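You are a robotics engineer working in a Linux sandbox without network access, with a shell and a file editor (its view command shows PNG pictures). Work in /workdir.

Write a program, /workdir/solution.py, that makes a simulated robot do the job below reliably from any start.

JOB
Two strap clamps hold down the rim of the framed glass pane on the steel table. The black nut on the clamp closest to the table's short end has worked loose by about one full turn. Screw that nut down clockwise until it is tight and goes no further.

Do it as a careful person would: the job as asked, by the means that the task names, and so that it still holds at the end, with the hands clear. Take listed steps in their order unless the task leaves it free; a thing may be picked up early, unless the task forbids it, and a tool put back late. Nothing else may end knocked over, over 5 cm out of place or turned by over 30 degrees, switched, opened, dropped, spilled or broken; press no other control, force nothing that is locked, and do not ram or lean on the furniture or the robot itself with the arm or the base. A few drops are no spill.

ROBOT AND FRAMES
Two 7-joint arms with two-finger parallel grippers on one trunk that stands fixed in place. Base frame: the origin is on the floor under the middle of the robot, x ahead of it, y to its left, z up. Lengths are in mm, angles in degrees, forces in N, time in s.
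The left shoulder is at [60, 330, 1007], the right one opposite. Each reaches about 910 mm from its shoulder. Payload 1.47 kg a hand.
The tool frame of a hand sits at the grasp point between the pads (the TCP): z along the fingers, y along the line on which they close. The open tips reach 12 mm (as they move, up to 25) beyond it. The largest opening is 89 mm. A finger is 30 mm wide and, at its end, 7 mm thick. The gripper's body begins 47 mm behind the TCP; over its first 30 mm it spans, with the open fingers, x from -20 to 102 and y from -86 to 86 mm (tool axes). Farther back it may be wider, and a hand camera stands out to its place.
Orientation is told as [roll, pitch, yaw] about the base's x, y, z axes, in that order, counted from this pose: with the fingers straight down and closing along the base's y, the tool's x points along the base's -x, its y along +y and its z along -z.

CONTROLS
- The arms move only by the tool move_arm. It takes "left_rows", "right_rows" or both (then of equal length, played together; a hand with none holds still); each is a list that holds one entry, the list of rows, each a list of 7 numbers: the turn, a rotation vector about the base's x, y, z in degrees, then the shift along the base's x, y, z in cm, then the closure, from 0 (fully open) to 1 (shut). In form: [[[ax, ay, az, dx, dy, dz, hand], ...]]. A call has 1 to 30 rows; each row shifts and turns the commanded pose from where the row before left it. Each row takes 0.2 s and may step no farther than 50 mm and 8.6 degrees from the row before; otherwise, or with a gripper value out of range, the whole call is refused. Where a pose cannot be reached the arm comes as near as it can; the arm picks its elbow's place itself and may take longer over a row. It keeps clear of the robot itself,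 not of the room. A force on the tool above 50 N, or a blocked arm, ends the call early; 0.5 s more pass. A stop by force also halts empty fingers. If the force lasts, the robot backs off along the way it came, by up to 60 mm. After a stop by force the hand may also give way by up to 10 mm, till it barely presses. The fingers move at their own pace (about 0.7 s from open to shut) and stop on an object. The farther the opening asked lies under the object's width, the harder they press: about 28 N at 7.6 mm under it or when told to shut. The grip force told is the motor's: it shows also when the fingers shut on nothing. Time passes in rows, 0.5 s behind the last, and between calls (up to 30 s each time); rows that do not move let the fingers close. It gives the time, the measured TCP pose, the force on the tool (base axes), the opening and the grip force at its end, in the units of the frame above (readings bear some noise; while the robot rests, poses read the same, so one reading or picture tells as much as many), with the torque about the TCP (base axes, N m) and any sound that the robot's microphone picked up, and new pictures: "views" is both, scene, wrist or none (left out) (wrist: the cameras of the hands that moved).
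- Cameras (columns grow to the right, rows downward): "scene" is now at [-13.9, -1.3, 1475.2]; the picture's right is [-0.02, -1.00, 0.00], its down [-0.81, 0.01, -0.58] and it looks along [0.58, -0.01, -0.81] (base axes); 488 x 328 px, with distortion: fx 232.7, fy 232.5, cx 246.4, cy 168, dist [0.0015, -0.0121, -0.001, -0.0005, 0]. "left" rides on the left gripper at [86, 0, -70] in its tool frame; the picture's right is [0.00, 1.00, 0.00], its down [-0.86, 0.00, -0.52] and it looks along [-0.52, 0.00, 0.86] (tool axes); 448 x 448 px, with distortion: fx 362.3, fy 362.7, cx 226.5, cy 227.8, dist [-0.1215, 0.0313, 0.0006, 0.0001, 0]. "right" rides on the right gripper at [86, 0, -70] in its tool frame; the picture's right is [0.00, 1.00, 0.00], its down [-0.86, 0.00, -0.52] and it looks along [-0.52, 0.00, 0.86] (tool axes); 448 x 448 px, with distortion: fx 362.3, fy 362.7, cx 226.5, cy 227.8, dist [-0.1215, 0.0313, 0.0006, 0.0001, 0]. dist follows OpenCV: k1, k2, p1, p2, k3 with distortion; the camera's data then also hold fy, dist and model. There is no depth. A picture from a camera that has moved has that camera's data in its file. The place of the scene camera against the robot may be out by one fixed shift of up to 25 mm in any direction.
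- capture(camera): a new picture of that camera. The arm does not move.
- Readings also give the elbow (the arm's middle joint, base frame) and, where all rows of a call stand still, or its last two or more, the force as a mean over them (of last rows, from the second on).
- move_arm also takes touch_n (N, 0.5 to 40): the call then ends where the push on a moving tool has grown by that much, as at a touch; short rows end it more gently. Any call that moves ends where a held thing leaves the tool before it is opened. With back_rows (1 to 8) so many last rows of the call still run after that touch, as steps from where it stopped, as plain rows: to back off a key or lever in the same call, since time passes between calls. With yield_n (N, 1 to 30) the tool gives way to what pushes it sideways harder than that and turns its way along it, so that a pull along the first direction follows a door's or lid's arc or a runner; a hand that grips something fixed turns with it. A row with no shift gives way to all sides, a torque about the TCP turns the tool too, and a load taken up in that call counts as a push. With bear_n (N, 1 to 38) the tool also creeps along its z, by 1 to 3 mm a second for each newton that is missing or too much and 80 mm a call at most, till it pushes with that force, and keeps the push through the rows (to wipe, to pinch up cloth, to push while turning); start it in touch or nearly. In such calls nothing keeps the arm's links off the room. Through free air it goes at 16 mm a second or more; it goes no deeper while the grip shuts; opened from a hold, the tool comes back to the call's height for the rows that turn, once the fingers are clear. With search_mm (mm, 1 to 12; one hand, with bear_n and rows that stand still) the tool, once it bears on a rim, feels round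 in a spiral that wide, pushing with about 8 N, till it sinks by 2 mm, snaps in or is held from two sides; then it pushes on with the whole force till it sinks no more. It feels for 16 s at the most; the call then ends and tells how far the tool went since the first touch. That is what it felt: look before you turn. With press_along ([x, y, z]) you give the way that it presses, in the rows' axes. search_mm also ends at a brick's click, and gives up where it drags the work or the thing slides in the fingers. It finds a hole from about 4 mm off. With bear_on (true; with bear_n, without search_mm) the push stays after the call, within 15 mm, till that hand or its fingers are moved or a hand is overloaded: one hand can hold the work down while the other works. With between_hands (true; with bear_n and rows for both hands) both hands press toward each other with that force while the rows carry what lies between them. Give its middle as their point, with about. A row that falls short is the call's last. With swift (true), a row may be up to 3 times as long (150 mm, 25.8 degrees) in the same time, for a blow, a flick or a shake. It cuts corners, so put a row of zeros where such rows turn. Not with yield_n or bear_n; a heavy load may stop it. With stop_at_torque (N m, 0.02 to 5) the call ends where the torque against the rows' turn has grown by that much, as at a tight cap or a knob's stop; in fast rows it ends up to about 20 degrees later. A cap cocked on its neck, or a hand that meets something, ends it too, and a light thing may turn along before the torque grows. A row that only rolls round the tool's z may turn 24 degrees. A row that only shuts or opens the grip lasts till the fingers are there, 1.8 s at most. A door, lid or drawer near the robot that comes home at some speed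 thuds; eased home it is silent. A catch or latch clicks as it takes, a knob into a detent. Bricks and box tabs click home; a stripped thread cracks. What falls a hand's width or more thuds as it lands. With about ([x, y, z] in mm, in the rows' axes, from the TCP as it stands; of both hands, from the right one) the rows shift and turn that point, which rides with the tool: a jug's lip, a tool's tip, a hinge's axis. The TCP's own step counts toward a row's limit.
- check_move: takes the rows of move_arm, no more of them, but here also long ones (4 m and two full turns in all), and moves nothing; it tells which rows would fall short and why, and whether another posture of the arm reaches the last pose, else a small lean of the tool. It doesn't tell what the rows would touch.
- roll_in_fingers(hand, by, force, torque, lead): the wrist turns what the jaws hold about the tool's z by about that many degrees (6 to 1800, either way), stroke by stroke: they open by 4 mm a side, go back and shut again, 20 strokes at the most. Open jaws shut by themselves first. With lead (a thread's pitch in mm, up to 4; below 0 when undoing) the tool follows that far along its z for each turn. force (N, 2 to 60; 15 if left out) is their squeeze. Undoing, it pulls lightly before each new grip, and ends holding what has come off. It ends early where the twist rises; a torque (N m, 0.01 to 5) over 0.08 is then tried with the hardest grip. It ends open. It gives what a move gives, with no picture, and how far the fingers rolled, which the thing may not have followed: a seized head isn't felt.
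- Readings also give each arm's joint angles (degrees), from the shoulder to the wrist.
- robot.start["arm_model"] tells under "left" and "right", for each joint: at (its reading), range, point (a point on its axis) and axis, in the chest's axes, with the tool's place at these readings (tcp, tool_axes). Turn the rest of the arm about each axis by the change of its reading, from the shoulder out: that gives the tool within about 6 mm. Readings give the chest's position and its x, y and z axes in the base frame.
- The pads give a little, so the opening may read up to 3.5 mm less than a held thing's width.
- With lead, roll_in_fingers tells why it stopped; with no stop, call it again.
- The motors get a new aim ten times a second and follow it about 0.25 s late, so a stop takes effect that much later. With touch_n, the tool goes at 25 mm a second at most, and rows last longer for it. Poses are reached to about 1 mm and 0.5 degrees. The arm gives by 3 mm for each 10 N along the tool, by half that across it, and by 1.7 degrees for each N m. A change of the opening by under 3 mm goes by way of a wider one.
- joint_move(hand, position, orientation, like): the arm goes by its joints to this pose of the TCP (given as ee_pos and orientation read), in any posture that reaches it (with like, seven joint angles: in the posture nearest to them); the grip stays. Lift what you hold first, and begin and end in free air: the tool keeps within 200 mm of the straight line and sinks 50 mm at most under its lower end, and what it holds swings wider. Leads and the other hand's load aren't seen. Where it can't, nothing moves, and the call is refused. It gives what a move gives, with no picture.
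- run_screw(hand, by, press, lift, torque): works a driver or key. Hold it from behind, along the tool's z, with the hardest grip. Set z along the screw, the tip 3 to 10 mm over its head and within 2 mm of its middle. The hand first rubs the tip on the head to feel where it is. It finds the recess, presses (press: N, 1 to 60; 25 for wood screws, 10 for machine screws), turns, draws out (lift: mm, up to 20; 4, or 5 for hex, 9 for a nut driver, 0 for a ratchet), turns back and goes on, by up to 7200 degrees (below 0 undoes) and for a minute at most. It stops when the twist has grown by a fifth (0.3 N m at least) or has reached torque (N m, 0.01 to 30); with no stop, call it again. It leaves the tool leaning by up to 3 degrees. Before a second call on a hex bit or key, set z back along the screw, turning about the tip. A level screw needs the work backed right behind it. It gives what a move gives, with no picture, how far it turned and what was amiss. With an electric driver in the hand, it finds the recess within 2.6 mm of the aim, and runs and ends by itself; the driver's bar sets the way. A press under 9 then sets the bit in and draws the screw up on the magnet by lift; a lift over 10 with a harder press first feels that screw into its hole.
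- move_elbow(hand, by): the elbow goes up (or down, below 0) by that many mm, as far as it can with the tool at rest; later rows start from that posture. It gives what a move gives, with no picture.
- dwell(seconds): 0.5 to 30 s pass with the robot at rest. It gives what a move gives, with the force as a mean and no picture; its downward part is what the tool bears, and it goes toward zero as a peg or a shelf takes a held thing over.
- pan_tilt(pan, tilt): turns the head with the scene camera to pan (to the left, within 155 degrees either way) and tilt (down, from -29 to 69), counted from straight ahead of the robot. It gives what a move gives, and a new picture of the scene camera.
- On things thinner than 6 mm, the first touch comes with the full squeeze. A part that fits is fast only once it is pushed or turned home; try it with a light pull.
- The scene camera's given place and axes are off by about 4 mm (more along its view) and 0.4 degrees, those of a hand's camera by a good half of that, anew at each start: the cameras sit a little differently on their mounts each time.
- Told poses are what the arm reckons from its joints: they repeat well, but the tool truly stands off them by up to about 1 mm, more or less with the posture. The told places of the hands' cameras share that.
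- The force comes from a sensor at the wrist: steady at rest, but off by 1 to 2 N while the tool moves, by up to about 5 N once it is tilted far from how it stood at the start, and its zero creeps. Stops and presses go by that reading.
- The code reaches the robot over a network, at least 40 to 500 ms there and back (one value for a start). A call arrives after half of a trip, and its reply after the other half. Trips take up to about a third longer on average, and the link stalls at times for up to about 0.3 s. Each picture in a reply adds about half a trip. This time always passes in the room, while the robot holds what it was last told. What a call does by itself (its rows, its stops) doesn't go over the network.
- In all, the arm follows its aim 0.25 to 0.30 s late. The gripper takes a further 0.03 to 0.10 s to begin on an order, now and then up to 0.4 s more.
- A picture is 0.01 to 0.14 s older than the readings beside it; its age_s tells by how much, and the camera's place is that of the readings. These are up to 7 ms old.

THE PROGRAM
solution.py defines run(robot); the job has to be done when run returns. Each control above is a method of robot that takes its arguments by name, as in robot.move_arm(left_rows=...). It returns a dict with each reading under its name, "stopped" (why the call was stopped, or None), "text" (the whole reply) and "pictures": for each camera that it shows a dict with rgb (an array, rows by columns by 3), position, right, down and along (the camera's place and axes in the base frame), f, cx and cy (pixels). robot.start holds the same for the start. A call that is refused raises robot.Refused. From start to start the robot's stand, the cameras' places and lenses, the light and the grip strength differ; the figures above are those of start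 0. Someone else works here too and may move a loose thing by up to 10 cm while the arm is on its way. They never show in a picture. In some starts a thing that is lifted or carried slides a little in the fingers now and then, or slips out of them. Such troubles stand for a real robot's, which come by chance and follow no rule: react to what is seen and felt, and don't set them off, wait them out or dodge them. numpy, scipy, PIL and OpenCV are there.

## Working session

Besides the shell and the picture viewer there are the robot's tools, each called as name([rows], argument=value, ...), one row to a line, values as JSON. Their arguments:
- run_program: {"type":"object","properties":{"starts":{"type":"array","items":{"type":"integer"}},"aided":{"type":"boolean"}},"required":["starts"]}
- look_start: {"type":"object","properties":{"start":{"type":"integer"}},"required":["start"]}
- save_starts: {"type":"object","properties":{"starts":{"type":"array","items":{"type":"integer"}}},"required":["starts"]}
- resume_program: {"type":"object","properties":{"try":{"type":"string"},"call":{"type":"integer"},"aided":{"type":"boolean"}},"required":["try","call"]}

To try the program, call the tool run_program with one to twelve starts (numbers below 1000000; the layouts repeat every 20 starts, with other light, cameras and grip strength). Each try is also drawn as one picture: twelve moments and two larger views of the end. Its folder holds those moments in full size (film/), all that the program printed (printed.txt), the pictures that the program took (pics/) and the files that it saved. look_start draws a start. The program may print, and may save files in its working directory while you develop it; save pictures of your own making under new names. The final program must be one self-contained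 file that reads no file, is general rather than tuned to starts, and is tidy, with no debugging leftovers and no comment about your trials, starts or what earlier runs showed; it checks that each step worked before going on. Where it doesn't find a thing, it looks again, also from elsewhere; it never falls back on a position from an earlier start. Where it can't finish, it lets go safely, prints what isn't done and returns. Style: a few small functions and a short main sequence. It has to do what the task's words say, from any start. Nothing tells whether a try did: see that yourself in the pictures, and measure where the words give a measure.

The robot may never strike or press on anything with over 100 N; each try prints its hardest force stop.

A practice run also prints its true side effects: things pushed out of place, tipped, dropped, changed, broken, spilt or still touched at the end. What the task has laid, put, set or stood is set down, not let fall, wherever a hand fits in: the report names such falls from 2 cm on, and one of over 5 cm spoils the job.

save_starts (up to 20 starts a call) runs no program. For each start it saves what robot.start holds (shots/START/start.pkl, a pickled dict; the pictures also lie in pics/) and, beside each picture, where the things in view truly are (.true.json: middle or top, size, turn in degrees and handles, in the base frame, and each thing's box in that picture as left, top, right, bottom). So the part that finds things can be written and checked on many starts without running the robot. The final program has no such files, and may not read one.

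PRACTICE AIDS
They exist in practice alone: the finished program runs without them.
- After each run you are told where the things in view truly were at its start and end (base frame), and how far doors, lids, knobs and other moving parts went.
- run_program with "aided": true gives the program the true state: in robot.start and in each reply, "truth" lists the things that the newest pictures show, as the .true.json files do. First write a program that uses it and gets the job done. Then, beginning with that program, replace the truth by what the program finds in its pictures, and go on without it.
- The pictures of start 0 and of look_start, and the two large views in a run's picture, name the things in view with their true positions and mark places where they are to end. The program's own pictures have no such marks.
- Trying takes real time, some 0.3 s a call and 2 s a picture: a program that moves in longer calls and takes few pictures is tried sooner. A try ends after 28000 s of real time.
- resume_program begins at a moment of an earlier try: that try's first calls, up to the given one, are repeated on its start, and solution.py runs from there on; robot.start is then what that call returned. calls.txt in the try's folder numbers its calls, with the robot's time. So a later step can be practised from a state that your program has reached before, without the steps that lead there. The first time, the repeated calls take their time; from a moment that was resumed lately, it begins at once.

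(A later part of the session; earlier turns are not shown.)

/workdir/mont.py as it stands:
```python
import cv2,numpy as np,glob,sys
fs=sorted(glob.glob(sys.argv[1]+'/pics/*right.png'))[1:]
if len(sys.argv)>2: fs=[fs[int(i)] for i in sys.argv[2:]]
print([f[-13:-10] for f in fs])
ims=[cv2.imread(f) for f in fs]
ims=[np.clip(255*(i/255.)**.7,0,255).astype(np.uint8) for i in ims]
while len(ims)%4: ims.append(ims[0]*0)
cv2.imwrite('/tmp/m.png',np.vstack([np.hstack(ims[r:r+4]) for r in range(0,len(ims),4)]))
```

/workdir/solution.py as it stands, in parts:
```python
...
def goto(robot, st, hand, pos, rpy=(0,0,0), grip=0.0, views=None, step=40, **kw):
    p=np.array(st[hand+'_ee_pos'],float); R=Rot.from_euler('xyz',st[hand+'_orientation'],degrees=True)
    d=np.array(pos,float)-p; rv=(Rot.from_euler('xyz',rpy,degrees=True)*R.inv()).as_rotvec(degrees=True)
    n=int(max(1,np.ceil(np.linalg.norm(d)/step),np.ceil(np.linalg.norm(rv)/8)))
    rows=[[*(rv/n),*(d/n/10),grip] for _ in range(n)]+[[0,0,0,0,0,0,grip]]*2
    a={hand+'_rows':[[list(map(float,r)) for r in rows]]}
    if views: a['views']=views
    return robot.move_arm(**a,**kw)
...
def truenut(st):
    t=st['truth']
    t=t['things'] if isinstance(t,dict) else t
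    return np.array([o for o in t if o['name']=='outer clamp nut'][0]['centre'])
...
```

```bash
cd /workdir; d=$(ls -d runs/* | tail -1); echo $d; cat $d/printed.txt; python3 mont.py $d
```

```text
runs/004_start0
## above None
    clock: 4.2
    right_ee_pos: [543.4, 2.3, 908.0]
    right_orientation: [0.1, 0.0, 0.0]
    right_ft_force: [-0.2, 0.2, -0.1]
    right_mean force: [0.01, 0.21, -0.38]
    right_moment: [-0.02, -0.02, 0.0]
    right_finger_gap: 30.0
    right_grasp_force: 0.2
    right joints allow a turn about the tool's z of: [350.0, -20.0]
    TRUE [(210.0, [543.0, 2.0, 857.0])]
## down None
    clock: 6.8
    right_ee_pos: [542.8, 2.9, 877.8]
    right_orientation: [0.1, 0.0, 0.0]
    right_ft_force: [0.1, 0.0, 0.1]
    right_mean force: [-0.11, 0.1, 0.05]
    right_moment: [0.01, 0.01, 0.0]
    right_finger_gap: 29.6
    right_grasp_force: 0.1
    right joints allow a turn about the tool's z of: [350.0, -20.0]
    TRUE [(210.0, [543.0, 2.0, 857.0])]
## roll None
    clock: 28.8
    right_ee_pos: [542.9, 3.3, 877.3]
    right_orientation: [-0.2, -0.2, 60.5]
    right_ft_force: [-0.3, 0.1, -0.1]
    right_mean force: [0.0, 0.25, -0.43]
    right_moment: [-0.01, -0.03, 0.0]
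    right_finger_gap: 29.6
    right_grasp_force: 0.1
    fingers rolled: 480.0
    strokes: 3
    TRUE [(-135.2, [543.0, 2.0, 856.0])]
## cap None
    taken
    TRUE [(-135.2, [543.0, 2.0, 856.0])]
## roll None
    clock: 70.7
    right_ee_pos: [542.4, 3.0, 879.9]
    right_orientation: [-0.2, -0.1, 120.5]
    right_ft_force: [-0.4, 0.2, -0.1]
    right_mean force: [-0.49, 0.23, -0.27]
    right_moment: [-0.02, -0.04, 0.0]
    right_finger_gap: 32.8
    right_grasp_force: 0.0
    fingers rolled: 480.0
    strokes: 4
    TRUE [(-140.5, [543.0, 2.0, 856.0])]
## cap None
    taken
    TRUE [(-140.5, [543.0, 2.0, 856.0])]
## roll the twist at the wrist rose to the torque asked for
    clock: 107.7
    right_ee_pos: [541.9, 3.0, 880.7]
    right_orientation: [-0.1, 0.1, 131.0]
    right_ft_force: [-0.2, 0.2, -0.1]
    right_mean force: [-0.14, 0.12, 0.08]
    right_moment: [-0.02, 0.0, 0.01]
    right_finger_gap: 32.0
    right_grasp_force: 0.1
    fingers rolled: 175.0
    strokes: 5
    stopped: the twist at the wrist rose to the torque asked for
    TRUE [(-128.4, [543.0, 2.0, 856.0])]
## cap None
    taken
    TRUE [(-128.4, [543.0, 2.0, 856.0])]
## up None
    clock: 109.5
    right_ee_pos: [541.6, 3.0, 930.5]
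    right_orientation: [-0.1, 0.1, 131.0]
    right_ft_force: [-0.2, 0.1, -0.1]
    right_mean force: [-0.43, -0.12, 0.23]
    right_moment: [-0.01, -0.01, 0.01]
    right_finger_gap: 30.0
    right_grasp_force: 0.1
    right joints allow a turn about the tool's z of: [120.0, -260.0]
    TRUE [(-128.4, [543.0, 2.0, 856.0])]
['002', '003', '007', '010', '013', '014']
```

View /tmp/m.png

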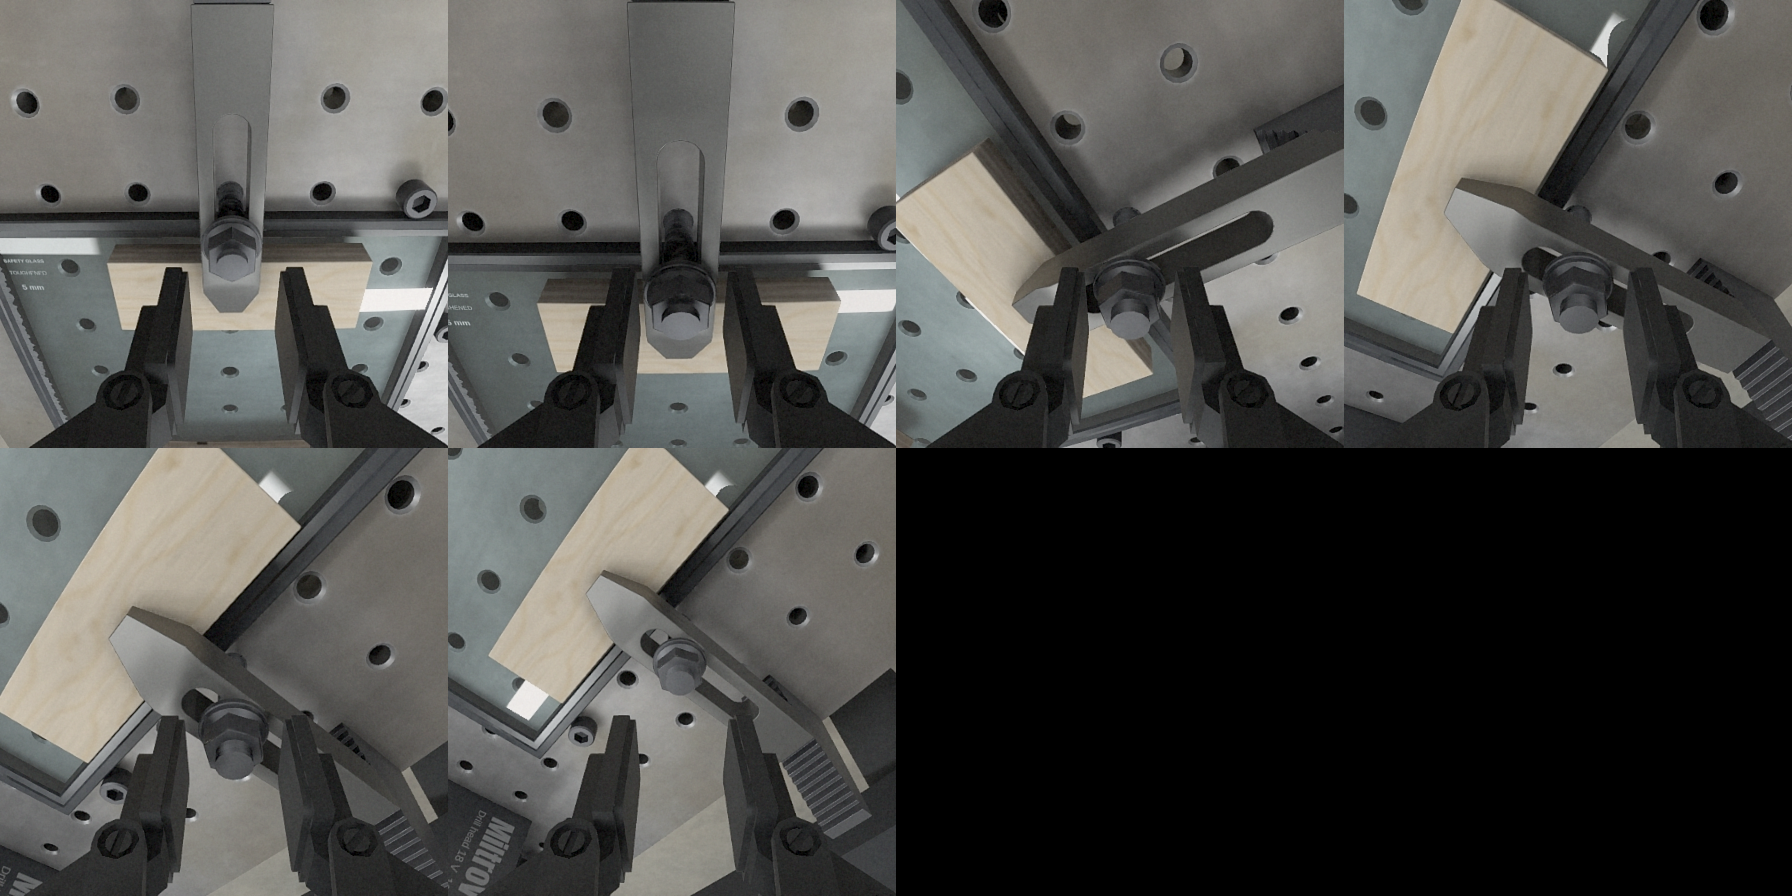

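```bash
cd /workdir; cat >> common.txt <<'E'
def brief(tag,st):
    t=st.get('truth'); now=None
    if t:
        t=t['things'] if isinstance(t,dict) else t
        now=[o['now'] for o in t if o['name']=='outer clamp nut']
    print(tag,'t',st['clock'],'p',st['right_ee_pos'],'o',st['right_orientation'],'F',st['right_ft_force'],'M',st['right_moment'],'gap',st['right_finger_gap'],'gf',st['right_grasp_force'],'NUT',now,(st['stopped'] or '')[:70], [l for l in st['text'].split('\n') if 'sound' in l or 'heard' in l])
def rows(robot,rs,**kw):
    return robot.move_arm(right_rows=[[list(map(float,r)) for r in rs]],**kw)
E
cp common.txt solution.py; cat >> solution.py <<'E'
def run(robot):
    st=robot.start
    nut=truenut(st)+(0,0.4,0)
    H='right'
    g=1-30/89
    st=goto(robot,st,H,nut+(0,0,120),grip=0)
    st=goto(robot,st,H,nut+(0,0,50),grip=g,views='wrist')
    st=goto(robot,st,H,nut+(0,0,21),grip=g,views='wrist',step=5,touch_n=3); brief('down',st)
    st=rows(robot,[[0,0,0,0,0,0,1]]*4); brief('grip',st)
    for i in range(4):
        st=rows(robot,[[0,0,-10,0,0,-0.175/36,1]]*6); brief('turn',st)
    st=rows(robot,[[0,0,0,0,0,0,g]]*3); brief('open',st)
    st=rows(robot,[[0,0,20,0,0,0,g]]*12); brief('back',st)
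    st=rows(robot,[[0,0,0,0,0,0,1]]*4); brief('grip',st)
    st=rows(robot,[[0,0,-10,0,0,-0.175/36,1]]*8); brief('turn',st)
    for i in range(22):
        st=rows(robot,[[0,0,-4,0,0,0,1]]); brief('turn',st)
        if abs(st['right_moment'][2])>1.5: break
    st=robot.capture(camera='right')
    st=rows(robot,[[0,0,0,0,0,0,g]]*3,views='wrist'); brief('open',st)
    st=rows(robot,[[0,0,0,0,0,1,g]]*5,views='wrist'); brief('up',st)
    for i in range(3):
        st=robot.dwell(seconds=10); brief('dwell',st)
E
```

```text
(no output)
```

run_program(starts=[0], aided=true)

```text
start 0: the program ran to its end; ended at 82 s after 40 calls; force stops 0; side effects: none; picture: runs/005_start0/film.png
truly, at the start (base frame, mm): outer clamp nut middle [543.0, 2.0, 857.0], turned to 210.0 degrees (shut -150.0, open 720.0); pack one catch middle [496.0, 299.0, 918.0], turned to -0.0 degrees (shut 0.0, open 9.0); drill head rocker switch middle [569.0, 277.0, 930.0], turned to -12.0 degrees (shut -12.0, open 12.0); drill battery middle [494.0, 299.0, 862.0], turned 91.0 degrees; steel step block middle [448.0, 2.0, 842.0], turned -90.0 degrees; steel clamp strap middle [525.0, 2.0, 836.0], turned -90.0 degrees; outer clamp washer middle [543.0, 2.0, 849.0], slid to 1.1 (shut -1.0, open 6.0); stop screw middle [543.0, 104.0, 797.0], turned 90.0 degrees; drill tool head middle [660.0, 319.0, 890.0], turned 92.0 degrees; wooden block middle [595.0, 7.0, 817.0], turned 90.0 degrees; stop screw middle [644.0, 155.0, 797.0], turned 90.0 degrees
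truly, at the end (base frame, mm): outer clamp nut middle [543.0, 2.0, 856.0], turned to -128.2 degrees (shut -150.0, open 720.0); outer clamp washer middle [543.0, 2.0, 847.0], slid to -0.7 (shut -1.0, open 6.0); steel clamp strap middle [525.0, 2.0, 836.0], turned -90.0 degrees; wooden block middle [595.0, 7.0, 817.0], turned 90.0 degrees; steel step block middle [448.0, 2.0, 842.0], turned -90.0 degrees; stop screw middle [543.0, 104.0, 797.0], turned 90.0 degrees; framed glass pane middle [702.0, -5.0, 805.0], turned 90.0 degrees; stop screw middle [644.0, 155.0, 797.0], turned 90.0 degrees; pack one catch middle [496.0, 299.0, 918.0], turned to -0.0 degrees (shut 0.0, open 9.0); drill head rocker switch middle [569.0, 277.0, 930.0], turned to -12.0 degrees (shut -12.0, open 12.0); wooden block middle [810.0, 12.0, 817.0], turned 90.0 degrees; drill battery middle [494.0, 299.0, 862.0], turned 91.0 degrees; drill tool head middle [660.0, 319.0, 890.0], turned 92.0 degrees; steel clamp strap middle [881.0, 2.0, 836.0], turned 90.0 degrees; inner clamp nut middle [898.0, 2.0, 856.0], turned to -140.4 degrees (shut -150.0, open 720.0); inner clamp washer middle [898.0, 2.0, 847.0], slid to -0.7 (shut -1.0, open 6.0)
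truly, parts that move: outer clamp nut turns from -150 (shut) to 720 (open) degrees: 210 at the start, -128.2 to 210 on the way, -128.2 at the end; pack one catch turns from 0 (shut) to 9 (open) degrees: -0 at the start, -0 to -0 on the way, -0 at the end; drill head rocker switch turns from -12 (shut) to 12 (open) degrees: -12 at the start, -12 to -12 on the way, -12 at the end; outer clamp washer slides from -1 (shut) to 6 (open) mm: 1.1 at the start, -0.7 to 1.1 on the way, -0.7 at the end; inner clamp nut turns from -150 (shut) to 720 (open) degrees: -141.4 at the start, -141.4 to -140.4 on the way, -140.4 at the end; inner clamp washer slides from -1 (shut) to 6 (open) mm: -0.7 at the start, -0.7 to -0.7 on the way, -0.7 at the end
28.0]  []
turn t 33.9 p [542.7, 2.6, 877.7] o [-0.1, 0.1, -115.4] F [-0.2, -0.2, 0.0] M [0.04, -0.02, 0.35] gap 21.2 gf 27.6 NUT [-128.0]  []
turn t 34.9 p [542.8, 2.7, 877.7] o [-0.1, 0.1, -119.2] F [0.2, 0.1, -0.2] M [0.0, 0.02, 0.31] gap 21.6 gf 27.9 NUT [-128.0]  []
turn t 35.8 p [542.9, 2.7, 877.7] o [-0.1, 0.1, -123.5] F [0.1, 0.0, -0.5] M [-0.01, -0.05, 0.27] gap 22.0 gf 27.7 NUT [-128.0]  []
turn t 36.7 p [542.8, 2.6, 877.7] o [-0.1, 0.1, -127.4] F [-0.8, 0.1, -0.4] M [-0.03, -0.08, 0.2] gap 22.0 gf 27.8 NUT [-128.1]  []
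turn t 37.6 p [543.0, 2.7, 877.7] o [-0.1, 0.1, -131.7] F [-0.5, -0.6, -0.5] M [0.06, -0.06, 0.18] gap 22.0 gf 27.9 NUT [-128.1]  []
turn t 38.6 p [543.1, 2.8, 877.7] o [-0.1, 0.1, -136.0] F [0.0, -0.1, 0.1] M [0.01, -0.03, 0.16] gap 21.6 gf 27.7 NUT [-128.0]  []
turn t 39.5 p [543.1, 2.7, 877.7] o [-0.1, 0.1, -140.0] F [0.1, 0.0, 0.0] M [0.0, 0.07, 0.1] gap 21.6 gf 28.0 NUT [-128.0]  []
turn t 40.5 p [543.1, 2.7, 877.7] o [-0.1, 0.1, -143.8] F [-0.4, 0.4, -0.1] M [-0.03, -0.01, 0.06] gap 21.2 gf 27.6 NUT [-128.0]  []
turn t 41.4 p [543.1, 2.7, 877.7] o [-0.1, 0.2, -148.2] F [-0.6, 0.4, -0.3] M [-0.08, -0.12, 0.0] gap 20.4 gf 27.5 NUT [-128.0]  []
turn t 42.3 p [543.3, 2.7, 877.4] o [-0.1, 0.2, -152.0] F [0.5, -0.4, -0.3] M [0.01, 0.06, -0.03] gap 20.0 gf 28.2 NUT [-128.0]  []
turn t 43.2 p [543.3, 2.7, 877.4] o [-0.1, 0.2, -156.2] F [-0.1, -0.5, 0.3] M [0.04, 0.01, -0.11] gap 19.2 gf 27.6 NUT [-127.9]  []
turn t 44.2 p [543.4, 2.7, 877.4] o [-0.1, 0.2, -159.1] F [0.0, -0.9, -0.3] M [-0.05, 0.02, 0.52] gap 19.2 gf 27.5 NUT [-127.9]  []
turn t 45.1 p [543.5, 2.7, 877.4] o [-0.1, 0.2, -162.9] F [-0.1, -0.5, 0.0] M [-0.05, -0.04, 0.53] gap 19.6 gf 28.2 NUT [-128.1]  []
turn t 46.0 p [543.5, 2.6, 877.4] o [0.0, 0.3, -167.2] F [0.1, -0.8, -0.1] M [0.05, -0.03, 0.45] gap 20.4 gf 28.5 NUT [-128.2]  []
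open t 47.9 p [543.5, 2.6, 877.3] o [0.0, 0.3, -167.9] F [-0.1, 0.1, -0.3] M [0.0, 0.0, 0.0] gap 30.0 gf 0.1 NUT [-128.2]  []
up t 49.7 p [542.8, 2.2, 928.7] o [-0.1, 0.3, -167.9] F [-0.4, 0.1, -0.2] M [-0.01, -0.05, 0.0] gap 30.0 gf 0.1 NUT [-128.2]  []
dwell t 60.5 p [542.9, 2.0, 928.2] o [0.0, 0.3, -167.9] F [-0.3, 0.0, -0.2] M [0.0, -0.03, 0.01] gap 30.0 gf 0.1 NUT [-128.2]  []
dwell t 71.2 p [542.9, 2.0, 928.2] o [0.0, 0.3, -167.9] F [-0.4, 0.1, -0.1] M [-0.02, -0.04, 0.01] gap 30.0 gf 0.0 NUT [-128.2]  []
dwell t 81.9 p [542.9, 2.0, 928.2] o [0.0, 0.3, -167.9] F [-0.3, -0.1, -0.2] M [0.01, -0.03, 0.01] gap 30.0 gf 0.0 NUT [-128.2]  []
```

```bash
cd /workdir; d=$(ls -d runs/* | tail -1); echo $d; cat $d/printed.txt; python3 mont.py $d
```

```text
runs/005_start0
down t 6.6 p [543.3, 2.3, 877.9] o [0.1, 0.0, 0.0] F [-0.2, 0.0, 0.1] M [0.0, -0.02, -0.01] gap 29.6 gf 0.1 NUT [210.0]  []
grip t 8.7 p [543.3, 2.4, 877.9] o [0.1, 0.0, 0.0] F [0.2, 0.5, 0.1] M [0.05, 0.05, 0.06] gap 18.9 gf 28.2 NUT [210.0]  []
turn t 10.6 p [543.0, 1.8, 877.6] o [0.1, 0.2, -60.1] F [-1.5, -2.2, 0.6] M [-0.06, -0.01, 0.0] gap 18.9 gf 27.6 NUT [150.0]  []
turn t 12.5 p [542.5, 1.6, 877.5] o [-0.1, 0.1, -120.0] F [-3.7, -3.2, 0.9] M [-0.05, -0.08, 0.08] gap 18.9 gf 27.4 NUT [90.2]  []
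turn t 14.4 p [542.0, 2.1, 877.0] o [-0.2, -0.1, 179.9] F [-2.8, -1.4, 0.1] M [-0.01, 0.2, 0.02] gap 18.9 gf 27.2 NUT [30.2]  []
turn t 16.4 p [542.4, 2.6, 876.7] o [0.1, -0.3, 119.8] F [-4.1, -1.7, -0.1] M [0.08, 0.06, 0.08] gap 18.9 gf 28.1 NUT [-29.9]  []
open t 18.3 p [542.4, 2.5, 876.7] o [0.1, -0.3, 119.8] F [-0.1, 0.0, -0.1] M [0.02, -0.01, 0.01] gap 29.6 gf 0.1 NUT [-29.9]  []
back t 21.5 p [543.8, 2.3, 878.1] o [-0.2, -0.2, 0.0] F [0.1, -0.3, -0.1] M [0.07, 0.02, 0.0] gap 29.6 gf 0.1 NUT [-29.9]  []
grip t 23.2 p [542.6, 2.5, 878.1] o [-0.2, -0.2, -0.1] F [-0.2, 0.8, 0.3] M [-0.15, 0.1, 0.06] gap 18.9 gf 28.4 NUT [-29.9]  []
turn t 25.5 p [542.7, 2.3, 877.8] o [-0.1, 0.0, -79.5] F [0.0, 0.1, -0.1] M [-0.03, 0.08, 0.29] gap 19.2 gf 28.0 NUT [-109.1]  []
turn t 26.5 p [542.7, 2.3, 877.8] o [-0.2, 0.0, -83.3] F [-0.2, 0.0, -0.2] M [-0.05, -0.14, 0.31] gap 19.2 gf 27.8 NUT [-112.8]  []
turn t 27.4 p [542.7, 2.3, 877.7] o [-0.2, 0.0, -87.3] F [-0.3, -0.2, -0.1] M [-0.11, -0.13, 0.36] gap 19.2 gf 28.1 NUT [-116.6]  []
turn t 28.3 p [542.6, 2.3, 877.7] o [-0.2, 0.0, -91.2] F [0.3, -0.5, -0.3] M [-0.07, -0.01, 0.34] gap 19.2 gf 27.5 NUT [-120.4]  []
turn t 29.3 p [542.6, 2.3, 877.7] o [-0.2, 0.0, -95.1] F [-0.1, -0.4, -0.2] M [0.05, 0.0, 0.51] gap 19.2 gf 28.1 NUT [-124.2]  []
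turn t 30.2 p [542.6, 2.3, 877.7] o [-0.2, 0.0, -99.0] F [-0.7, -0.1, -0.3] M [0.04, -0.08, 0.5] gap 19.2 gf 27.2 NUT [-127.0]  []
turn t 31.1 p [542.7, 2.6, 877.7] o [-0.2, 0.1, -103.0] F [0.5, 0.2, 0.3] M [0.05, 0.02, 0.5] gap 20.0 gf 28.2 NUT [-127.9]  []
turn t 32.1 p [542.7, 2.5, 877.7] o [-0.1, 0.1, -107.3] F [-0.2, -0.2, -0.1] M [0.03, -0.04, 0.42] gap 20.4 gf 27.9 NUT [-128.0]  []
turn t 33.0 p [542.7, 2.6, 877.7] o [-0.1, 0.1, -111.3] F [-0.1, 0.4, -0.2] M [0.04, 0.04, 0.35] gap 20.8 gf 28.1 NUT [-128.0]  []
turn t 33.9 p [542.7, 2.6, 877.7] o [-0.1, 0.1, -115.4] F [-0.2, -0.2, 0.0] M [0.04, -0.02, 0.35] gap 21.2 gf 27.6 NUT [-128.0]  []
turn t 34.9 p [542.8, 2.7, 877.7] o [-0.1, 0.1, -119.2] F [0.2, 0.1, -0.2] M [0.0, 0.02, 0.31] gap 21.6 gf 27.9 NUT [-128.0]  []
turn t 35.8 p [542.9, 2.7, 877.7] o [-0.1, 0.1, -123.5] F [0.1, 0.0, -0.5] M [-0.01, -0.05, 0.27] gap 22.0 gf 27.7 NUT [-128.0]  []
turn t 36.7 p [542.8, 2.6, 877.7] o [-0.1, 0.1, -127.4] F [-0.8, 0.1, -0.4] M [-0.03, -0.08, 0.2] gap 22.0 gf 27.8 NUT [-128.1]  []
turn t 37.6 p [543.0, 2.7, 877.7] o [-0.1, 0.1, -131.7] F [-0.5, -0.6, -0.5] M [0.06, -0.06, 0.18] gap 22.0 gf 27.9 NUT [-128.1]  []
turn t 38.6 p [543.1, 2.8, 877.7] o [-0.1, 0.1, -136.0] F [0.0, -0.1, 0.1] M [0.01, -0.03, 0.16] gap 21.6 gf 27.7 NUT [-128.0]  []
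turn t 39.5 p [543.1, 2.7, 877.7] o [-0.1, 0.1, -140.0] F [0.1, 0.0, 0.0] M [0.0, 0.07, 0.1] gap 21.6 gf 28.0 NUT [-128.0]  []
turn t 40.5 p [543.1, 2.7, 877.7] o [-0.1, 0.1, -143.8] F [-0.4, 0.4, -0.1] M [-0.03, -0.01, 0.06] gap 21.2 gf 27.6 NUT [-128.0]  []
turn t 41.4 p [543.1, 2.7, 877.7] o [-0.1, 0.2, -148.2] F [-0.6, 0.4, -0.3] M [-0.08, -0.12, 0.0] gap 20.4 gf 27.5 NUT [-128.0]  []
turn t 42.3 p [543.3, 2.7, 877.4] o [-0.1, 0.2, -152.0] F [0.5, -0.4, -0.3] M [0.01, 0.06, -0.03] gap 20.0 gf 28.2 NUT [-128.0]  []
turn t 43.2 p [543.3, 2.7, 877.4] o [-0.1, 0.2, -156.2] F [-0.1, -0.5, 0.3] M [0.04, 0.01, -0.11] gap 19.2 gf 27.6 NUT [-127.9]  []
turn t 44.2 p [543.4, 2.7, 877.4] o [-0.1, 0.2, -159.1] F [0.0, -0.9, -0.3] M [-0.05, 0.02, 0.52] gap 19.2 gf 27.5 NUT [-127.9]  []
turn t 45.1 p [543.5, 2.7, 877.4] o [-0.1, 0.2, -162.9] F [-0.1, -0.5, 0.0] M [-0.05, -0.04, 0.53] gap 19.6 gf 28.2 NUT [-128.1]  []
turn t 46.0 p [543.5, 2.6, 877.4] o [0.0, 0.3, -167.2] F [0.1, -0.8, -0.1] M [0.05, -0.03, 0.45] gap 20.4 gf 28.5 NUT [-128.2]  []
open t 47.9 p [543.5, 2.6, 877.3] o [0.0, 0.3, -167.9] F [-0.1, 0.1, -0.3] M [0.0, 0.0, 0.0] gap 30.0 gf 0.1 NUT [-128.2]  []
up t 49.7 p [542.8, 2.2, 928.7] o [-0.1, 0.3, -167.9] F [-0.4, 0.1, -0.2] M [-0.01, -0.05, 0.0] gap 30.0 gf 0.1 NUT [-128.2]  []
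dwell t 60.5 p [542.9, 2.0, 928.2] o [0.0, 0.3, -167.9] F [-0.3, 0.0, -0.2] M [0.0, -0.03, 0.01] gap 30.0 gf 0.1 NUT [-128.2]  []
dwell t 71.2 p [542.9, 2.0, 928.2] o [0.0, 0.3, -167.9] F [-0.4, 0.1, -0.1] M [-0.02, -0.04, 0.01] gap 30.0 gf 0.0 NUT [-128.2]  []
dwell t 81.9 p [542.9, 2.0, 928.2] o [0.0, 0.3, -167.9] F [-0.3, -0.1, -0.2] M [0.01, -0.03, 0.01] gap 30.0 gf 0.0 NUT [-128.2]  []
['002', '003', '042', '043', '045']
```

```bash
cd /workdir; head -14 runs/005_start0/calls.txt; cp common.txt solution.py; cat >> solution.py <<'E'
def run(robot):
    st=robot.start; brief('start',st)
    g=1-30/89
    for i in range(10):
        st=rows(robot,[[0,0,-8,0,0,0,1],[0,0,0,0,0,0,1]]); brief('turn',st)
    def cycle(rs,**kw):
        st=rows(robot,[[0,0,0,0,0,0,g]]*3); brief('open',st)
        now=[o['now'] for o in st['truth'] if o['name']=='outer clamp nut'][0] if isinstance(st['truth'],list) else [o['now'] for o in st['truth']['things'] if o['name']=='outer clamp nut'][0]
        want=(now-210)%60-120
        d=want-st['right_orientation'][2]
        n=int(abs(d)/20)+1
        st=rows(robot,[[0,0,d/n,0,0,0,g]]*n+[[0,0,0,0,0,0,g]]+[[0,0,0,0,0,0,1]]*3); brief('regrip',st)
        st=rows(robot,rs,**kw); brief('  STROKE %s %s'%(rs[0][2],len(rs)),st)
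    cycle([[0,0,-4,0,0,0,1]]*7)
    cycle([[0,0,-12,0,0,0,1]]*2)
    cycle([[0,0,-12,0,0,0,1]]*2)
    cycle([[0,0,-24,0,0,0,1]]*1)
    cycle([[0,0,-24,0,0,0,1]]*1)
    cycle([[0,0,-24,0,0,0,1]]*1)
    cycle([[0,0,-24,0,0,0,1]]*1)
    cycle([[0,0,-24,0,0,0,1]]*1)
    cycle([[0,0,-20,0,0,0,1]]*4)
    cycle([[0,0,-20,0,0,0,1]]*4)
    st=rows(robot,[[0,0,0,0,0,0,g]]*3); brief('open',st)
    for i in range(3):
        st=robot.dwell(seconds=10); brief('dwell',st)
E
```

```text
1 2.7 s move_arm
2 4.2 s move_arm
3 6.6 s move_arm
4 8.7 s move_arm
5 10.6 s move_arm
6 12.5 s move_arm
7 14.4 s move_arm
8 16.4 s move_arm
9 18.3 s move_arm
10 21.5 s move_arm
11 23.2 s move_arm
12 25.5 s move_arm
13 26.5 s move_arm
14 27.4 s move_arm
```

resume_program(try="runs/005_start0", call=11, aided=true)

```text
start 0: the program ran to its end; ended at 121 s after 44 calls; force stops 0; side effects: none; picture: runs/006_start0/film.png
truly, at the start (base frame, mm): outer clamp nut middle [543.0, 2.0, 857.0], turned to 210.0 degrees (shut -150.0, open 720.0); pack one catch middle [496.0, 299.0, 918.0], turned to -0.0 degrees (shut 0.0, open 9.0); drill head rocker switch middle [569.0, 277.0, 930.0], turned to -12.0 degrees (shut -12.0, open 12.0); drill battery middle [494.0, 299.0, 862.0], turned 91.0 degrees; steel step block middle [448.0, 2.0, 842.0], turned -90.0 degrees; steel clamp strap middle [525.0, 2.0, 836.0], turned -90.0 degrees; outer clamp washer middle [543.0, 2.0, 849.0], slid to 1.1 (shut -1.0, open 6.0); stop screw middle [543.0, 104.0, 797.0], turned 90.0 degrees; drill tool head middle [660.0, 319.0, 890.0], turned 92.0 degrees; wooden block middle [595.0, 7.0, 817.0], turned 90.0 degrees; stop screw middle [644.0, 155.0, 797.0], turned 90.0 degrees
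truly, at the end (base frame, mm): outer clamp nut middle [543.0, 2.0, 856.0], turned to -139.6 degrees (shut -150.0, open 720.0); outer clamp washer middle [543.0, 2.0, 847.0], slid to -0.7 (shut -1.0, open 6.0); steel clamp strap middle [525.0, 2.0, 836.0], turned -90.0 degrees; wooden block middle [595.0, 7.0, 817.0], turned 90.0 degrees; steel step block middle [448.0, 2.0, 842.0], turned -90.0 degrees; stop screw middle [543.0, 104.0, 797.0], turned 90.0 degrees; framed glass pane middle [702.0, -5.0, 805.0], turned 90.0 degrees; stop screw middle [644.0, 155.0, 797.0], turned 90.0 degrees; pack one catch middle [496.0, 299.0, 918.0], turned to -0.0 degrees (shut 0.0, open 9.0); wooden block middle [810.0, 12.0, 817.0], turned 90.0 degrees; drill head rocker switch middle [569.0, 277.0, 930.0], turned to -12.0 degrees (shut -12.0, open 12.0); drill battery middle [494.0, 299.0, 862.0], turned 91.0 degrees; drill tool head middle [660.0, 319.0, 890.0], turned 92.0 degrees; steel clamp strap middle [881.0, 2.0, 836.0], turned 90.0 degrees; inner clamp nut middle [898.0, 2.0, 856.0], turned to -139.9 degrees (shut -150.0, open 720.0); inner clamp washer middle [898.0, 2.0, 847.0], slid to -0.7 (shut -1.0, open 6.0)
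truly, parts that move: outer clamp nut turns from -150 (shut) to 720 (open) degrees: 210 at the start, -139.7 to 210 on the way, -139.6 at the end; pack one catch turns from 0 (shut) to 9 (open) degrees: -0 at the start, -0 to -0 on the way, -0 at the end; drill head rocker switch turns from -12 (shut) to 12 (open) degrees: -12 at the start, -12 to -12 on the way, -12 at the end; outer clamp washer slides from -1 (shut) to 6 (open) mm: 1.1 at the start, -0.7 to 1.1 on the way, -0.7 at the end; inner clamp nut turns from -150 (shut) to 720 (open) degrees: -141.4 at the start, -141.4 to -139.9 on the way, -139.9 at the end; inner clamp washer slides from -1 (shut) to 6 (open) mm: -0.7 at the start, -0.7 to -0.7 on the way, -0.7 at the end
 [-0.3, 0.0, -128.0] F [-0.3, 0.0, -0.3] M [-0.01, -0.04, 0.01] gap 30.4 gf 0.0 NUT [-135.1]  []
regrip t 65.3 p [542.8, 2.6, 878.1] o [0.0, 0.2, -104.8] F [1.2, 0.9, -0.4] M [-0.01, -0.1, -0.04] gap 18.9 gf 28.1 NUT [-135.1]  []
  STROKE -24 1 t 66.2 p [542.9, 2.2, 878.2] o [-0.4, 0.2, -128.5] F [-0.2, -0.8, 0.1] M [0.07, 0.09, 0.28] gap 21.6 gf 28.2 NUT [-136.5]  []
open t 67.7 p [542.9, 2.3, 878.2] o [0.0, -0.2, -129.1] F [-0.3, 0.2, 0.0] M [-0.03, -0.03, 0.0] gap 30.4 gf 0.2 NUT [-136.4]  []
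regrip t 70.1 p [542.7, 2.3, 877.4] o [-0.1, -0.2, -106.2] F [-3.2, 0.1, -0.1] M [-0.02, -0.16, 0.04] gap 18.9 gf 27.7 NUT [-136.4]  []
  STROKE -24 1 t 71.0 p [542.7, 2.2, 877.5] o [-0.2, 0.1, -129.7] F [-0.7, 0.7, 0.0] M [0.07, 0.01, 0.27] gap 21.6 gf 27.9 NUT [-137.3]  []
open t 72.6 p [542.7, 2.2, 877.5] o [-0.2, 0.1, -130.2] F [-0.3, 0.3, 0.1] M [-0.04, -0.02, 0.01] gap 30.4 gf 0.0 NUT [-137.3]  []
regrip t 75.2 p [542.7, 2.1, 877.9] o [-0.2, 0.1, -107.2] F [-1.2, -0.8, 0.9] M [0.01, 0.07, 0.07] gap 18.9 gf 28.2 NUT [-137.3]  []
  STROKE -24 1 t 76.1 p [542.8, 2.6, 878.0] o [-0.2, 0.1, -130.7] F [-0.2, -0.3, 0.0] M [0.03, -0.04, 0.31] gap 21.6 gf 27.9 NUT [-137.9]  []
open t 77.6 p [542.8, 2.6, 877.9] o [-0.2, 0.0, -131.3] F [-0.1, 0.3, -0.1] M [-0.03, 0.01, 0.02] gap 30.4 gf 0.0 NUT [-137.9]  []
regrip t 80.1 p [542.7, 2.5, 877.5] o [-0.2, 0.1, -107.7] F [-0.4, 0.4, 0.4] M [0.04, 0.16, 0.04] gap 18.9 gf 28.3 NUT [-137.8]  []
  STROKE -20 4 t 81.7 p [543.2, 2.3, 877.4] o [0.0, -0.1, 172.6] F [-1.1, 0.6, 0.6] M [-0.2, 0.08, 0.11] gap 21.2 gf 28.3 NUT [-139.7]  []
open t 83.2 p [543.2, 2.3, 877.4] o [0.0, 0.0, 172.0] F [-0.5, 0.0, -0.1] M [0.01, -0.07, 0.01] gap 30.0 gf 0.0 NUT [-139.7]  []
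regrip t 86.3 p [543.1, 2.8, 878.0] o [-0.1, 0.1, 0.3] F [-0.1, 0.3, 0.1] M [-0.05, -0.01, 0.02] gap 30.0 gf 0.1 NUT [-139.7]  []
  STROKE -20 4 t 87.2 p [543.1, 2.3, 877.7] o [-0.1, 0.1, 0.3] F [-0.6, -1.4, -0.3] M [-0.05, 0.01, 0.02] gap 20.4 gf 28.2 NUT [-139.6]  []
open t 88.8 p [543.1, 2.3, 877.7] o [-0.1, 0.1, 0.3] F [-0.1, 0.0, -0.2] M [0.0, -0.01, 0.0] gap 30.0 gf 0.0 NUT [-139.6]  []
dwell t 99.4 p [543.1, 2.3, 877.7] o [-0.1, 0.1, 0.3] F [-0.1, 0.1, 0.0] M [-0.01, 0.01, 0.01] gap 30.0 gf 0.1 NUT [-139.6]  []
dwell t 110.1 p [543.1, 2.3, 877.7] o [-0.1, 0.1, 0.3] F [-0.2, 0.2, 0.1] M [-0.02, -0.01, 0.01] gap 30.0 gf 0.0 NUT [-139.6]  []
dwell t 120.8 p [543.1, 2.4, 877.7] o [-0.1, 0.1, 0.3] F [-0.1, -0.1, -0.1] M [0.02, -0.01, -0.01] gap 30.0 gf 0.1 NUT [-139.6]  []
```

```bash
cd /workdir; d=$(ls -d runs/* | tail -1); echo $d; cat $d/printed.txt
```

```text
runs/006_start0
start t 23.2 p [542.8, 2.3, 877.7] o [-0.2, -0.2, -0.1] F [-0.2, 0.8, 0.3] M [-0.15, 0.1, 0.06] gap 18.9 gf 27.5 NUT [-29.9]  []
turn t 24.3 p [542.8, 2.3, 877.7] o [-0.2, -0.2, -7.8] F [-0.1, 0.2, 0.2] M [0.12, -0.16, -0.01] gap 18.9 gf 28.0 NUT [-37.7]  []
turn t 25.5 p [542.8, 2.3, 877.7] o [-0.2, -0.2, -15.8] F [-1.1, 0.0, -0.1] M [0.07, -0.15, -0.02] gap 18.9 gf 27.9 NUT [-45.7]  []
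turn t 26.6 p [542.8, 2.2, 877.6] o [-0.1, -0.2, -23.8] F [0.9, 0.0, -0.1] M [-0.08, 0.11, 0.12] gap 18.9 gf 28.0 NUT [-53.6]  []
turn t 27.7 p [542.8, 2.2, 877.6] o [-0.1, -0.2, -31.6] F [-1.2, -0.4, -0.1] M [0.16, -0.18, 0.12] gap 18.9 gf 27.7 NUT [-61.4]  []
turn t 28.9 p [542.8, 2.2, 877.6] o [-0.1, -0.1, -39.7] F [-1.3, -0.2, 1.0] M [-0.09, 0.1, 0.16] gap 18.9 gf 28.2 NUT [-69.4]  []
turn t 30.0 p [542.8, 2.2, 877.5] o [-0.1, -0.1, -47.8] F [-1.1, -0.7, 1.3] M [-0.08, 0.17, 0.15] gap 19.2 gf 27.7 NUT [-77.5]  []
turn t 31.1 p [542.8, 2.2, 877.5] o [-0.1, -0.1, -55.7] F [-0.1, 0.4, 0.3] M [0.06, -0.27, 0.15] gap 19.2 gf 27.7 NUT [-85.3]  []
turn t 32.2 p [542.8, 2.2, 877.4] o [-0.1, -0.1, -63.7] F [1.2, -0.1, -0.1] M [0.1, -0.16, 0.13] gap 19.2 gf 27.7 NUT [-93.2]  []
turn t 33.4 p [542.8, 2.2, 877.4] o [-0.1, 0.0, -71.7] F [-1.0, -0.3, 0.6] M [0.01, 0.06, 0.29] gap 19.2 gf 27.9 NUT [-101.1]  []
turn t 34.5 p [542.8, 2.2, 877.4] o [-0.1, 0.0, -79.3] F [-0.2, -0.2, 0.1] M [0.04, 0.22, 0.27] gap 19.2 gf 27.7 NUT [-108.7]  []
open t 36.0 p [542.8, 2.1, 877.3] o [-0.1, 0.0, -79.9] F [-0.3, 0.0, -0.3] M [0.01, -0.02, 0.0] gap 29.6 gf 0.1 NUT [-108.7]  []
regrip t 38.1 p [542.8, 2.2, 877.3] o [-0.1, 0.0, -78.8] F [1.0, 0.2, -0.5] M [-0.02, 0.15, 0.06] gap 18.9 gf 28.2 NUT [-108.7]  []
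  STROKE -4 7 t 40.3 p [543.0, 2.6, 877.2] o [-0.1, 0.1, -106.0] F [-0.4, -0.5, -0.5] M [0.07, -0.07, 0.46] gap 20.0 gf 28.2 NUT [-128.5]  []
open t 42.2 p [543.1, 2.5, 877.2] o [-0.1, 0.0, -106.8] F [-0.5, 0.1, -0.4] M [-0.01, -0.07, 0.0] gap 30.0 gf 0.1 NUT [-128.5]  []
regrip t 44.4 p [542.7, 1.8, 877.6] o [-0.1, 0.0, -98.3] F [-0.8, 0.0, -0.2] M [0.03, -0.08, -0.02] gap 18.9 gf 26.9 NUT [-128.5]  []
  STROKE -12 2 t 45.6 p [542.6, 2.5, 877.4] o [-0.2, 0.1, -122.3] F [-0.6, 0.1, -0.1] M [-0.02, -0.05, 0.32] gap 21.6 gf 27.6 NUT [-130.4]  []
open t 47.1 p [542.6, 2.4, 877.5] o [-0.2, 0.1, -122.3] F [-0.1, -0.4, -0.2] M [0.07, 0.0, 0.0] gap 30.4 gf 0.0 NUT [-130.4]  []
regrip t 49.5 p [542.5, 2.3, 877.8] o [-0.2, 0.0, -100.4] F [-2.1, -1.4, 0.4] M [0.03, 0.12, 0.12] gap 18.9 gf 27.7 NUT [-130.4]  []
  STROKE -12 2 t 50.6 p [543.2, 2.7, 878.2] o [-0.1, 0.1, -124.0] F [-0.4, 0.5, -0.2] M [-0.15, -0.19, 0.21] gap 21.6 gf 27.8 NUT [-131.5]  []
open t 52.5 p [543.0, 2.0, 878.0] o [-0.1, 0.1, -124.5] F [-0.5, 0.2, -0.3] M [-0.03, -0.07, 0.0] gap 30.4 gf 0.1 NUT [-131.5]  []
regrip t 54.9 p [542.6, 2.2, 878.1] o [-0.1, 0.0, -101.5] F [-1.6, 0.4, -0.4] M [-0.06, -0.15, -0.01] gap 18.9 gf 27.6 NUT [-131.4]  []
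  STROKE -24 1 t 56.0 p [542.6, 2.2, 878.0] o [-0.1, 0.1, -125.2] F [-0.4, 0.4, -0.3] M [-0.01, -0.01, 0.32] gap 21.6 gf 27.8 NUT [-133.6]  []
open t 57.5 p [542.6, 2.2, 878.1] o [-0.1, 0.1, -125.4] F [-0.2, 0.1, -0.3] M [-0.02, -0.02, 0.0] gap 30.4 gf 0.0 NUT [-133.6]  []
regrip t 60.1 p [542.7, 2.4, 877.6] o [-0.1, 0.1, -103.6] F [0.4, 0.6, -0.2] M [-0.06, -0.17, 0.02] gap 18.9 gf 28.1 NUT [-133.5]  []
  STROKE -24 1 t 61.0 p [542.9, 2.5, 877.6] o [-0.3, 0.1, -127.5] F [-0.5, -0.2, 0.0] M [-0.08, -0.13, 0.29] gap 21.6 gf 27.7 NUT [-135.1]  []
open t 62.5 p [542.9, 2.5, 877.6] o [-0.3, 0.0, -128.0] F [-0.3, 0.0, -0.3] M [-0.01, -0.04, 0.01] gap 30.4 gf 0.0 NUT [-135.1]  []
regrip t 65.3 p [542.8, 2.6, 878.1] o [0.0, 0.2, -104.8] F [1.2, 0.9, -0.4] M [-0.01, -0.1, -0.04] gap 18.9 gf 28.1 NUT [-135.1]  []
  STROKE -24 1 t 66.2 p [542.9, 2.2, 878.2] o [-0.4, 0.2, -128.5] F [-0.2, -0.8, 0.1] M [0.07, 0.09, 0.28] gap 21.6 gf 28.2 NUT [-136.5]  []
open t 67.7 p [542.9, 2.3, 878.2] o [0.0, -0.2, -129.1] F [-0.3, 0.2, 0.0] M [-0.03, -0.03, 0.0] gap 30.4 gf 0.2 NUT [-136.4]  []
regrip t 70.1 p [542.7, 2.3, 877.4] o [-0.1, -0.2, -106.2] F [-3.2, 0.1, -0.1] M [-0.02, -0.16, 0.04] gap 18.9 gf 27.7 NUT [-136.4]  []
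  STROKE -24 1 t 71.0 p [542.7, 2.2, 877.5] o [-0.2, 0.1, -129.7] F [-0.7, 0.7, 0.0] M [0.07, 0.01, 0.27] gap 21.6 gf 27.9 NUT [-137.3]  []
open t 72.6 p [542.7, 2.2, 877.5] o [-0.2, 0.1, -130.2] F [-0.3, 0.3, 0.1] M [-0.04, -0.02, 0.01] gap 30.4 gf 0.0 NUT [-137.3]  []
regrip t 75.2 p [542.7, 2.1, 877.9] o [-0.2, 0.1, -107.2] F [-1.2, -0.8, 0.9] M [0.01, 0.07, 0.07] gap 18.9 gf 28.2 NUT [-137.3]  []
  STROKE -24 1 t 76.1 p [542.8, 2.6, 878.0] o [-0.2, 0.1, -130.7] F [-0.2, -0.3, 0.0] M [0.03, -0.04, 0.31] gap 21.6 gf 27.9 NUT [-137.9]  []
open t 77.6 p [542.8, 2.6, 877.9] o [-0.2, 0.0, -131.3] F [-0.1, 0.3, -0.1] M [-0.03, 0.01, 0.02] gap 30.4 gf 0.0 NUT [-137.9]  []
regrip t 80.1 p [542.7, 2.5, 877.5] o [-0.2, 0.1, -107.7] F [-0.4, 0.4, 0.4] M [0.04, 0.16, 0.04] gap 18.9 gf 28.3 NUT [-137.8]  []
  STROKE -20 4 t 81.7 p [543.2, 2.3, 877.4] o [0.0, -0.1, 172.6] F [-1.1, 0.6, 0.6] M [-0.2, 0.08, 0.11] gap 21.2 gf 28.3 NUT [-139.7]  []
open t 83.2 p [543.2, 2.3, 877.4] o [0.0, 0.0, 172.0] F [-0.5, 0.0, -0.1] M [0.01, -0.07, 0.01] gap 30.0 gf 0.0 NUT [-139.7]  []
regrip t 86.3 p [543.1, 2.8, 878.0] o [-0.1, 0.1, 0.3] F [-0.1, 0.3, 0.1] M [-0.05, -0.01, 0.02] gap 30.0 gf 0.1 NUT [-139.7]  []
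  STROKE -20 4 t 87.2 p [543.1, 2.3, 877.7] o [-0.1, 0.1, 0.3] F [-0.6, -1.4, -0.3] M [-0.05, 0.01, 0.02] gap 20.4 gf 28.2 NUT [-139.6]  []
open t 88.8 p [543.1, 2.3, 877.7] o [-0.1, 0.1, 0.3] F [-0.1, 0.0, -0.2] M [0.0, -0.01, 0.0] gap 30.0 gf 0.0 NUT [-139.6]  []
dwell t 99.4 p [543.1, 2.3, 877.7] o [-0.1, 0.1, 0.3] F [-0.1, 0.1, 0.0] M [-0.01, 0.01, 0.01] gap 30.0 gf 0.1 NUT [-139.6]  []
dwell t 110.1 p [543.1, 2.3, 877.7] o [-0.1, 0.1, 0.3] F [-0.2, 0.2, 0.1] M [-0.02, -0.01, 0.01] gap 30.0 gf 0.0 NUT [-139.6]  []
dwell t 120.8 p [543.1, 2.4, 877.7] o [-0.1, 0.1, 0.3] F [-0.1, -0.1, -0.1] M [0.02, -0.01, -0.01] gap 30.0 gf 0.1 NUT [-139.6]  []
```

```bash
cd /workdir; cp common.txt solution.py; cat >> solution.py <<'E'
def run(robot):
    st=robot.start
    nut=truenut(st)+(0,0.4,0)
    print('NUTPOS',list(nut))
    H='right'
    g=1-32/89
    st=goto(robot,st,'left',(380,330,1160))
    st=goto(robot,st,H,(480,-20,1080),views='wrist'); brief('survey',st)
    st=goto(robot,st,H,(540,-100,1060),views='wrist'); brief('survey2',st)
    st=goto(robot,st,H,nut+(30,0,110),views='wrist'); brief('mid',st)
    for yaw in (0,-90,-180,-270):
        st=goto(robot,st,H,nut+(0,0,60),(0,0,yaw),views='wrist'); brief('close',st)
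    st=rows(robot,[[0,0,21,0,0,0,g]]*10)
    st=goto(robot,st,H,nut+(0,0,50),(0,0,-60),grip=1)
    st=goto(robot,st,H,nut+(0,0,20),(0,0,-60),grip=1,step=2,touch_n=3); brief('stud',st)
    z=st['right_ee_pos'][2]
    st=goto(robot,st,H,nut+(0,0,45),(0,0,-60),grip=1)
    st=goto(robot,st,H,nut+(0,0,45),(0,0,-60),grip=g)
    st=goto(robot,st,H,(*nut[:2],z-12.5),(0,0,-60),grip=g,step=5,touch_n=3,views='wrist'); brief('down',st)
    for i in range(8):
        st=rows(robot,[[0,0,0,0,0,0,1]]); brief('grip',st)
        st=rows(robot,[[0,0,-20,0,0,-0.01 if i<2 else 0,1]]*9); brief('   TURN',st)
        st=rows(robot,[[0,0,0,0,0,0,g]]); brief('open',st)
        st=rows(robot,[[0,0,20,0,0,0,g]]*9+[[0,0,0,0,0,0,g]],views='wrist'); brief('back',st)
    st=rows(robot,[[0,0,0,0,0,0.8,g]]*5+[[0,0,0,0,0,0,0]],views='wrist'); brief('up',st)
E
```

```text
(no output)
```

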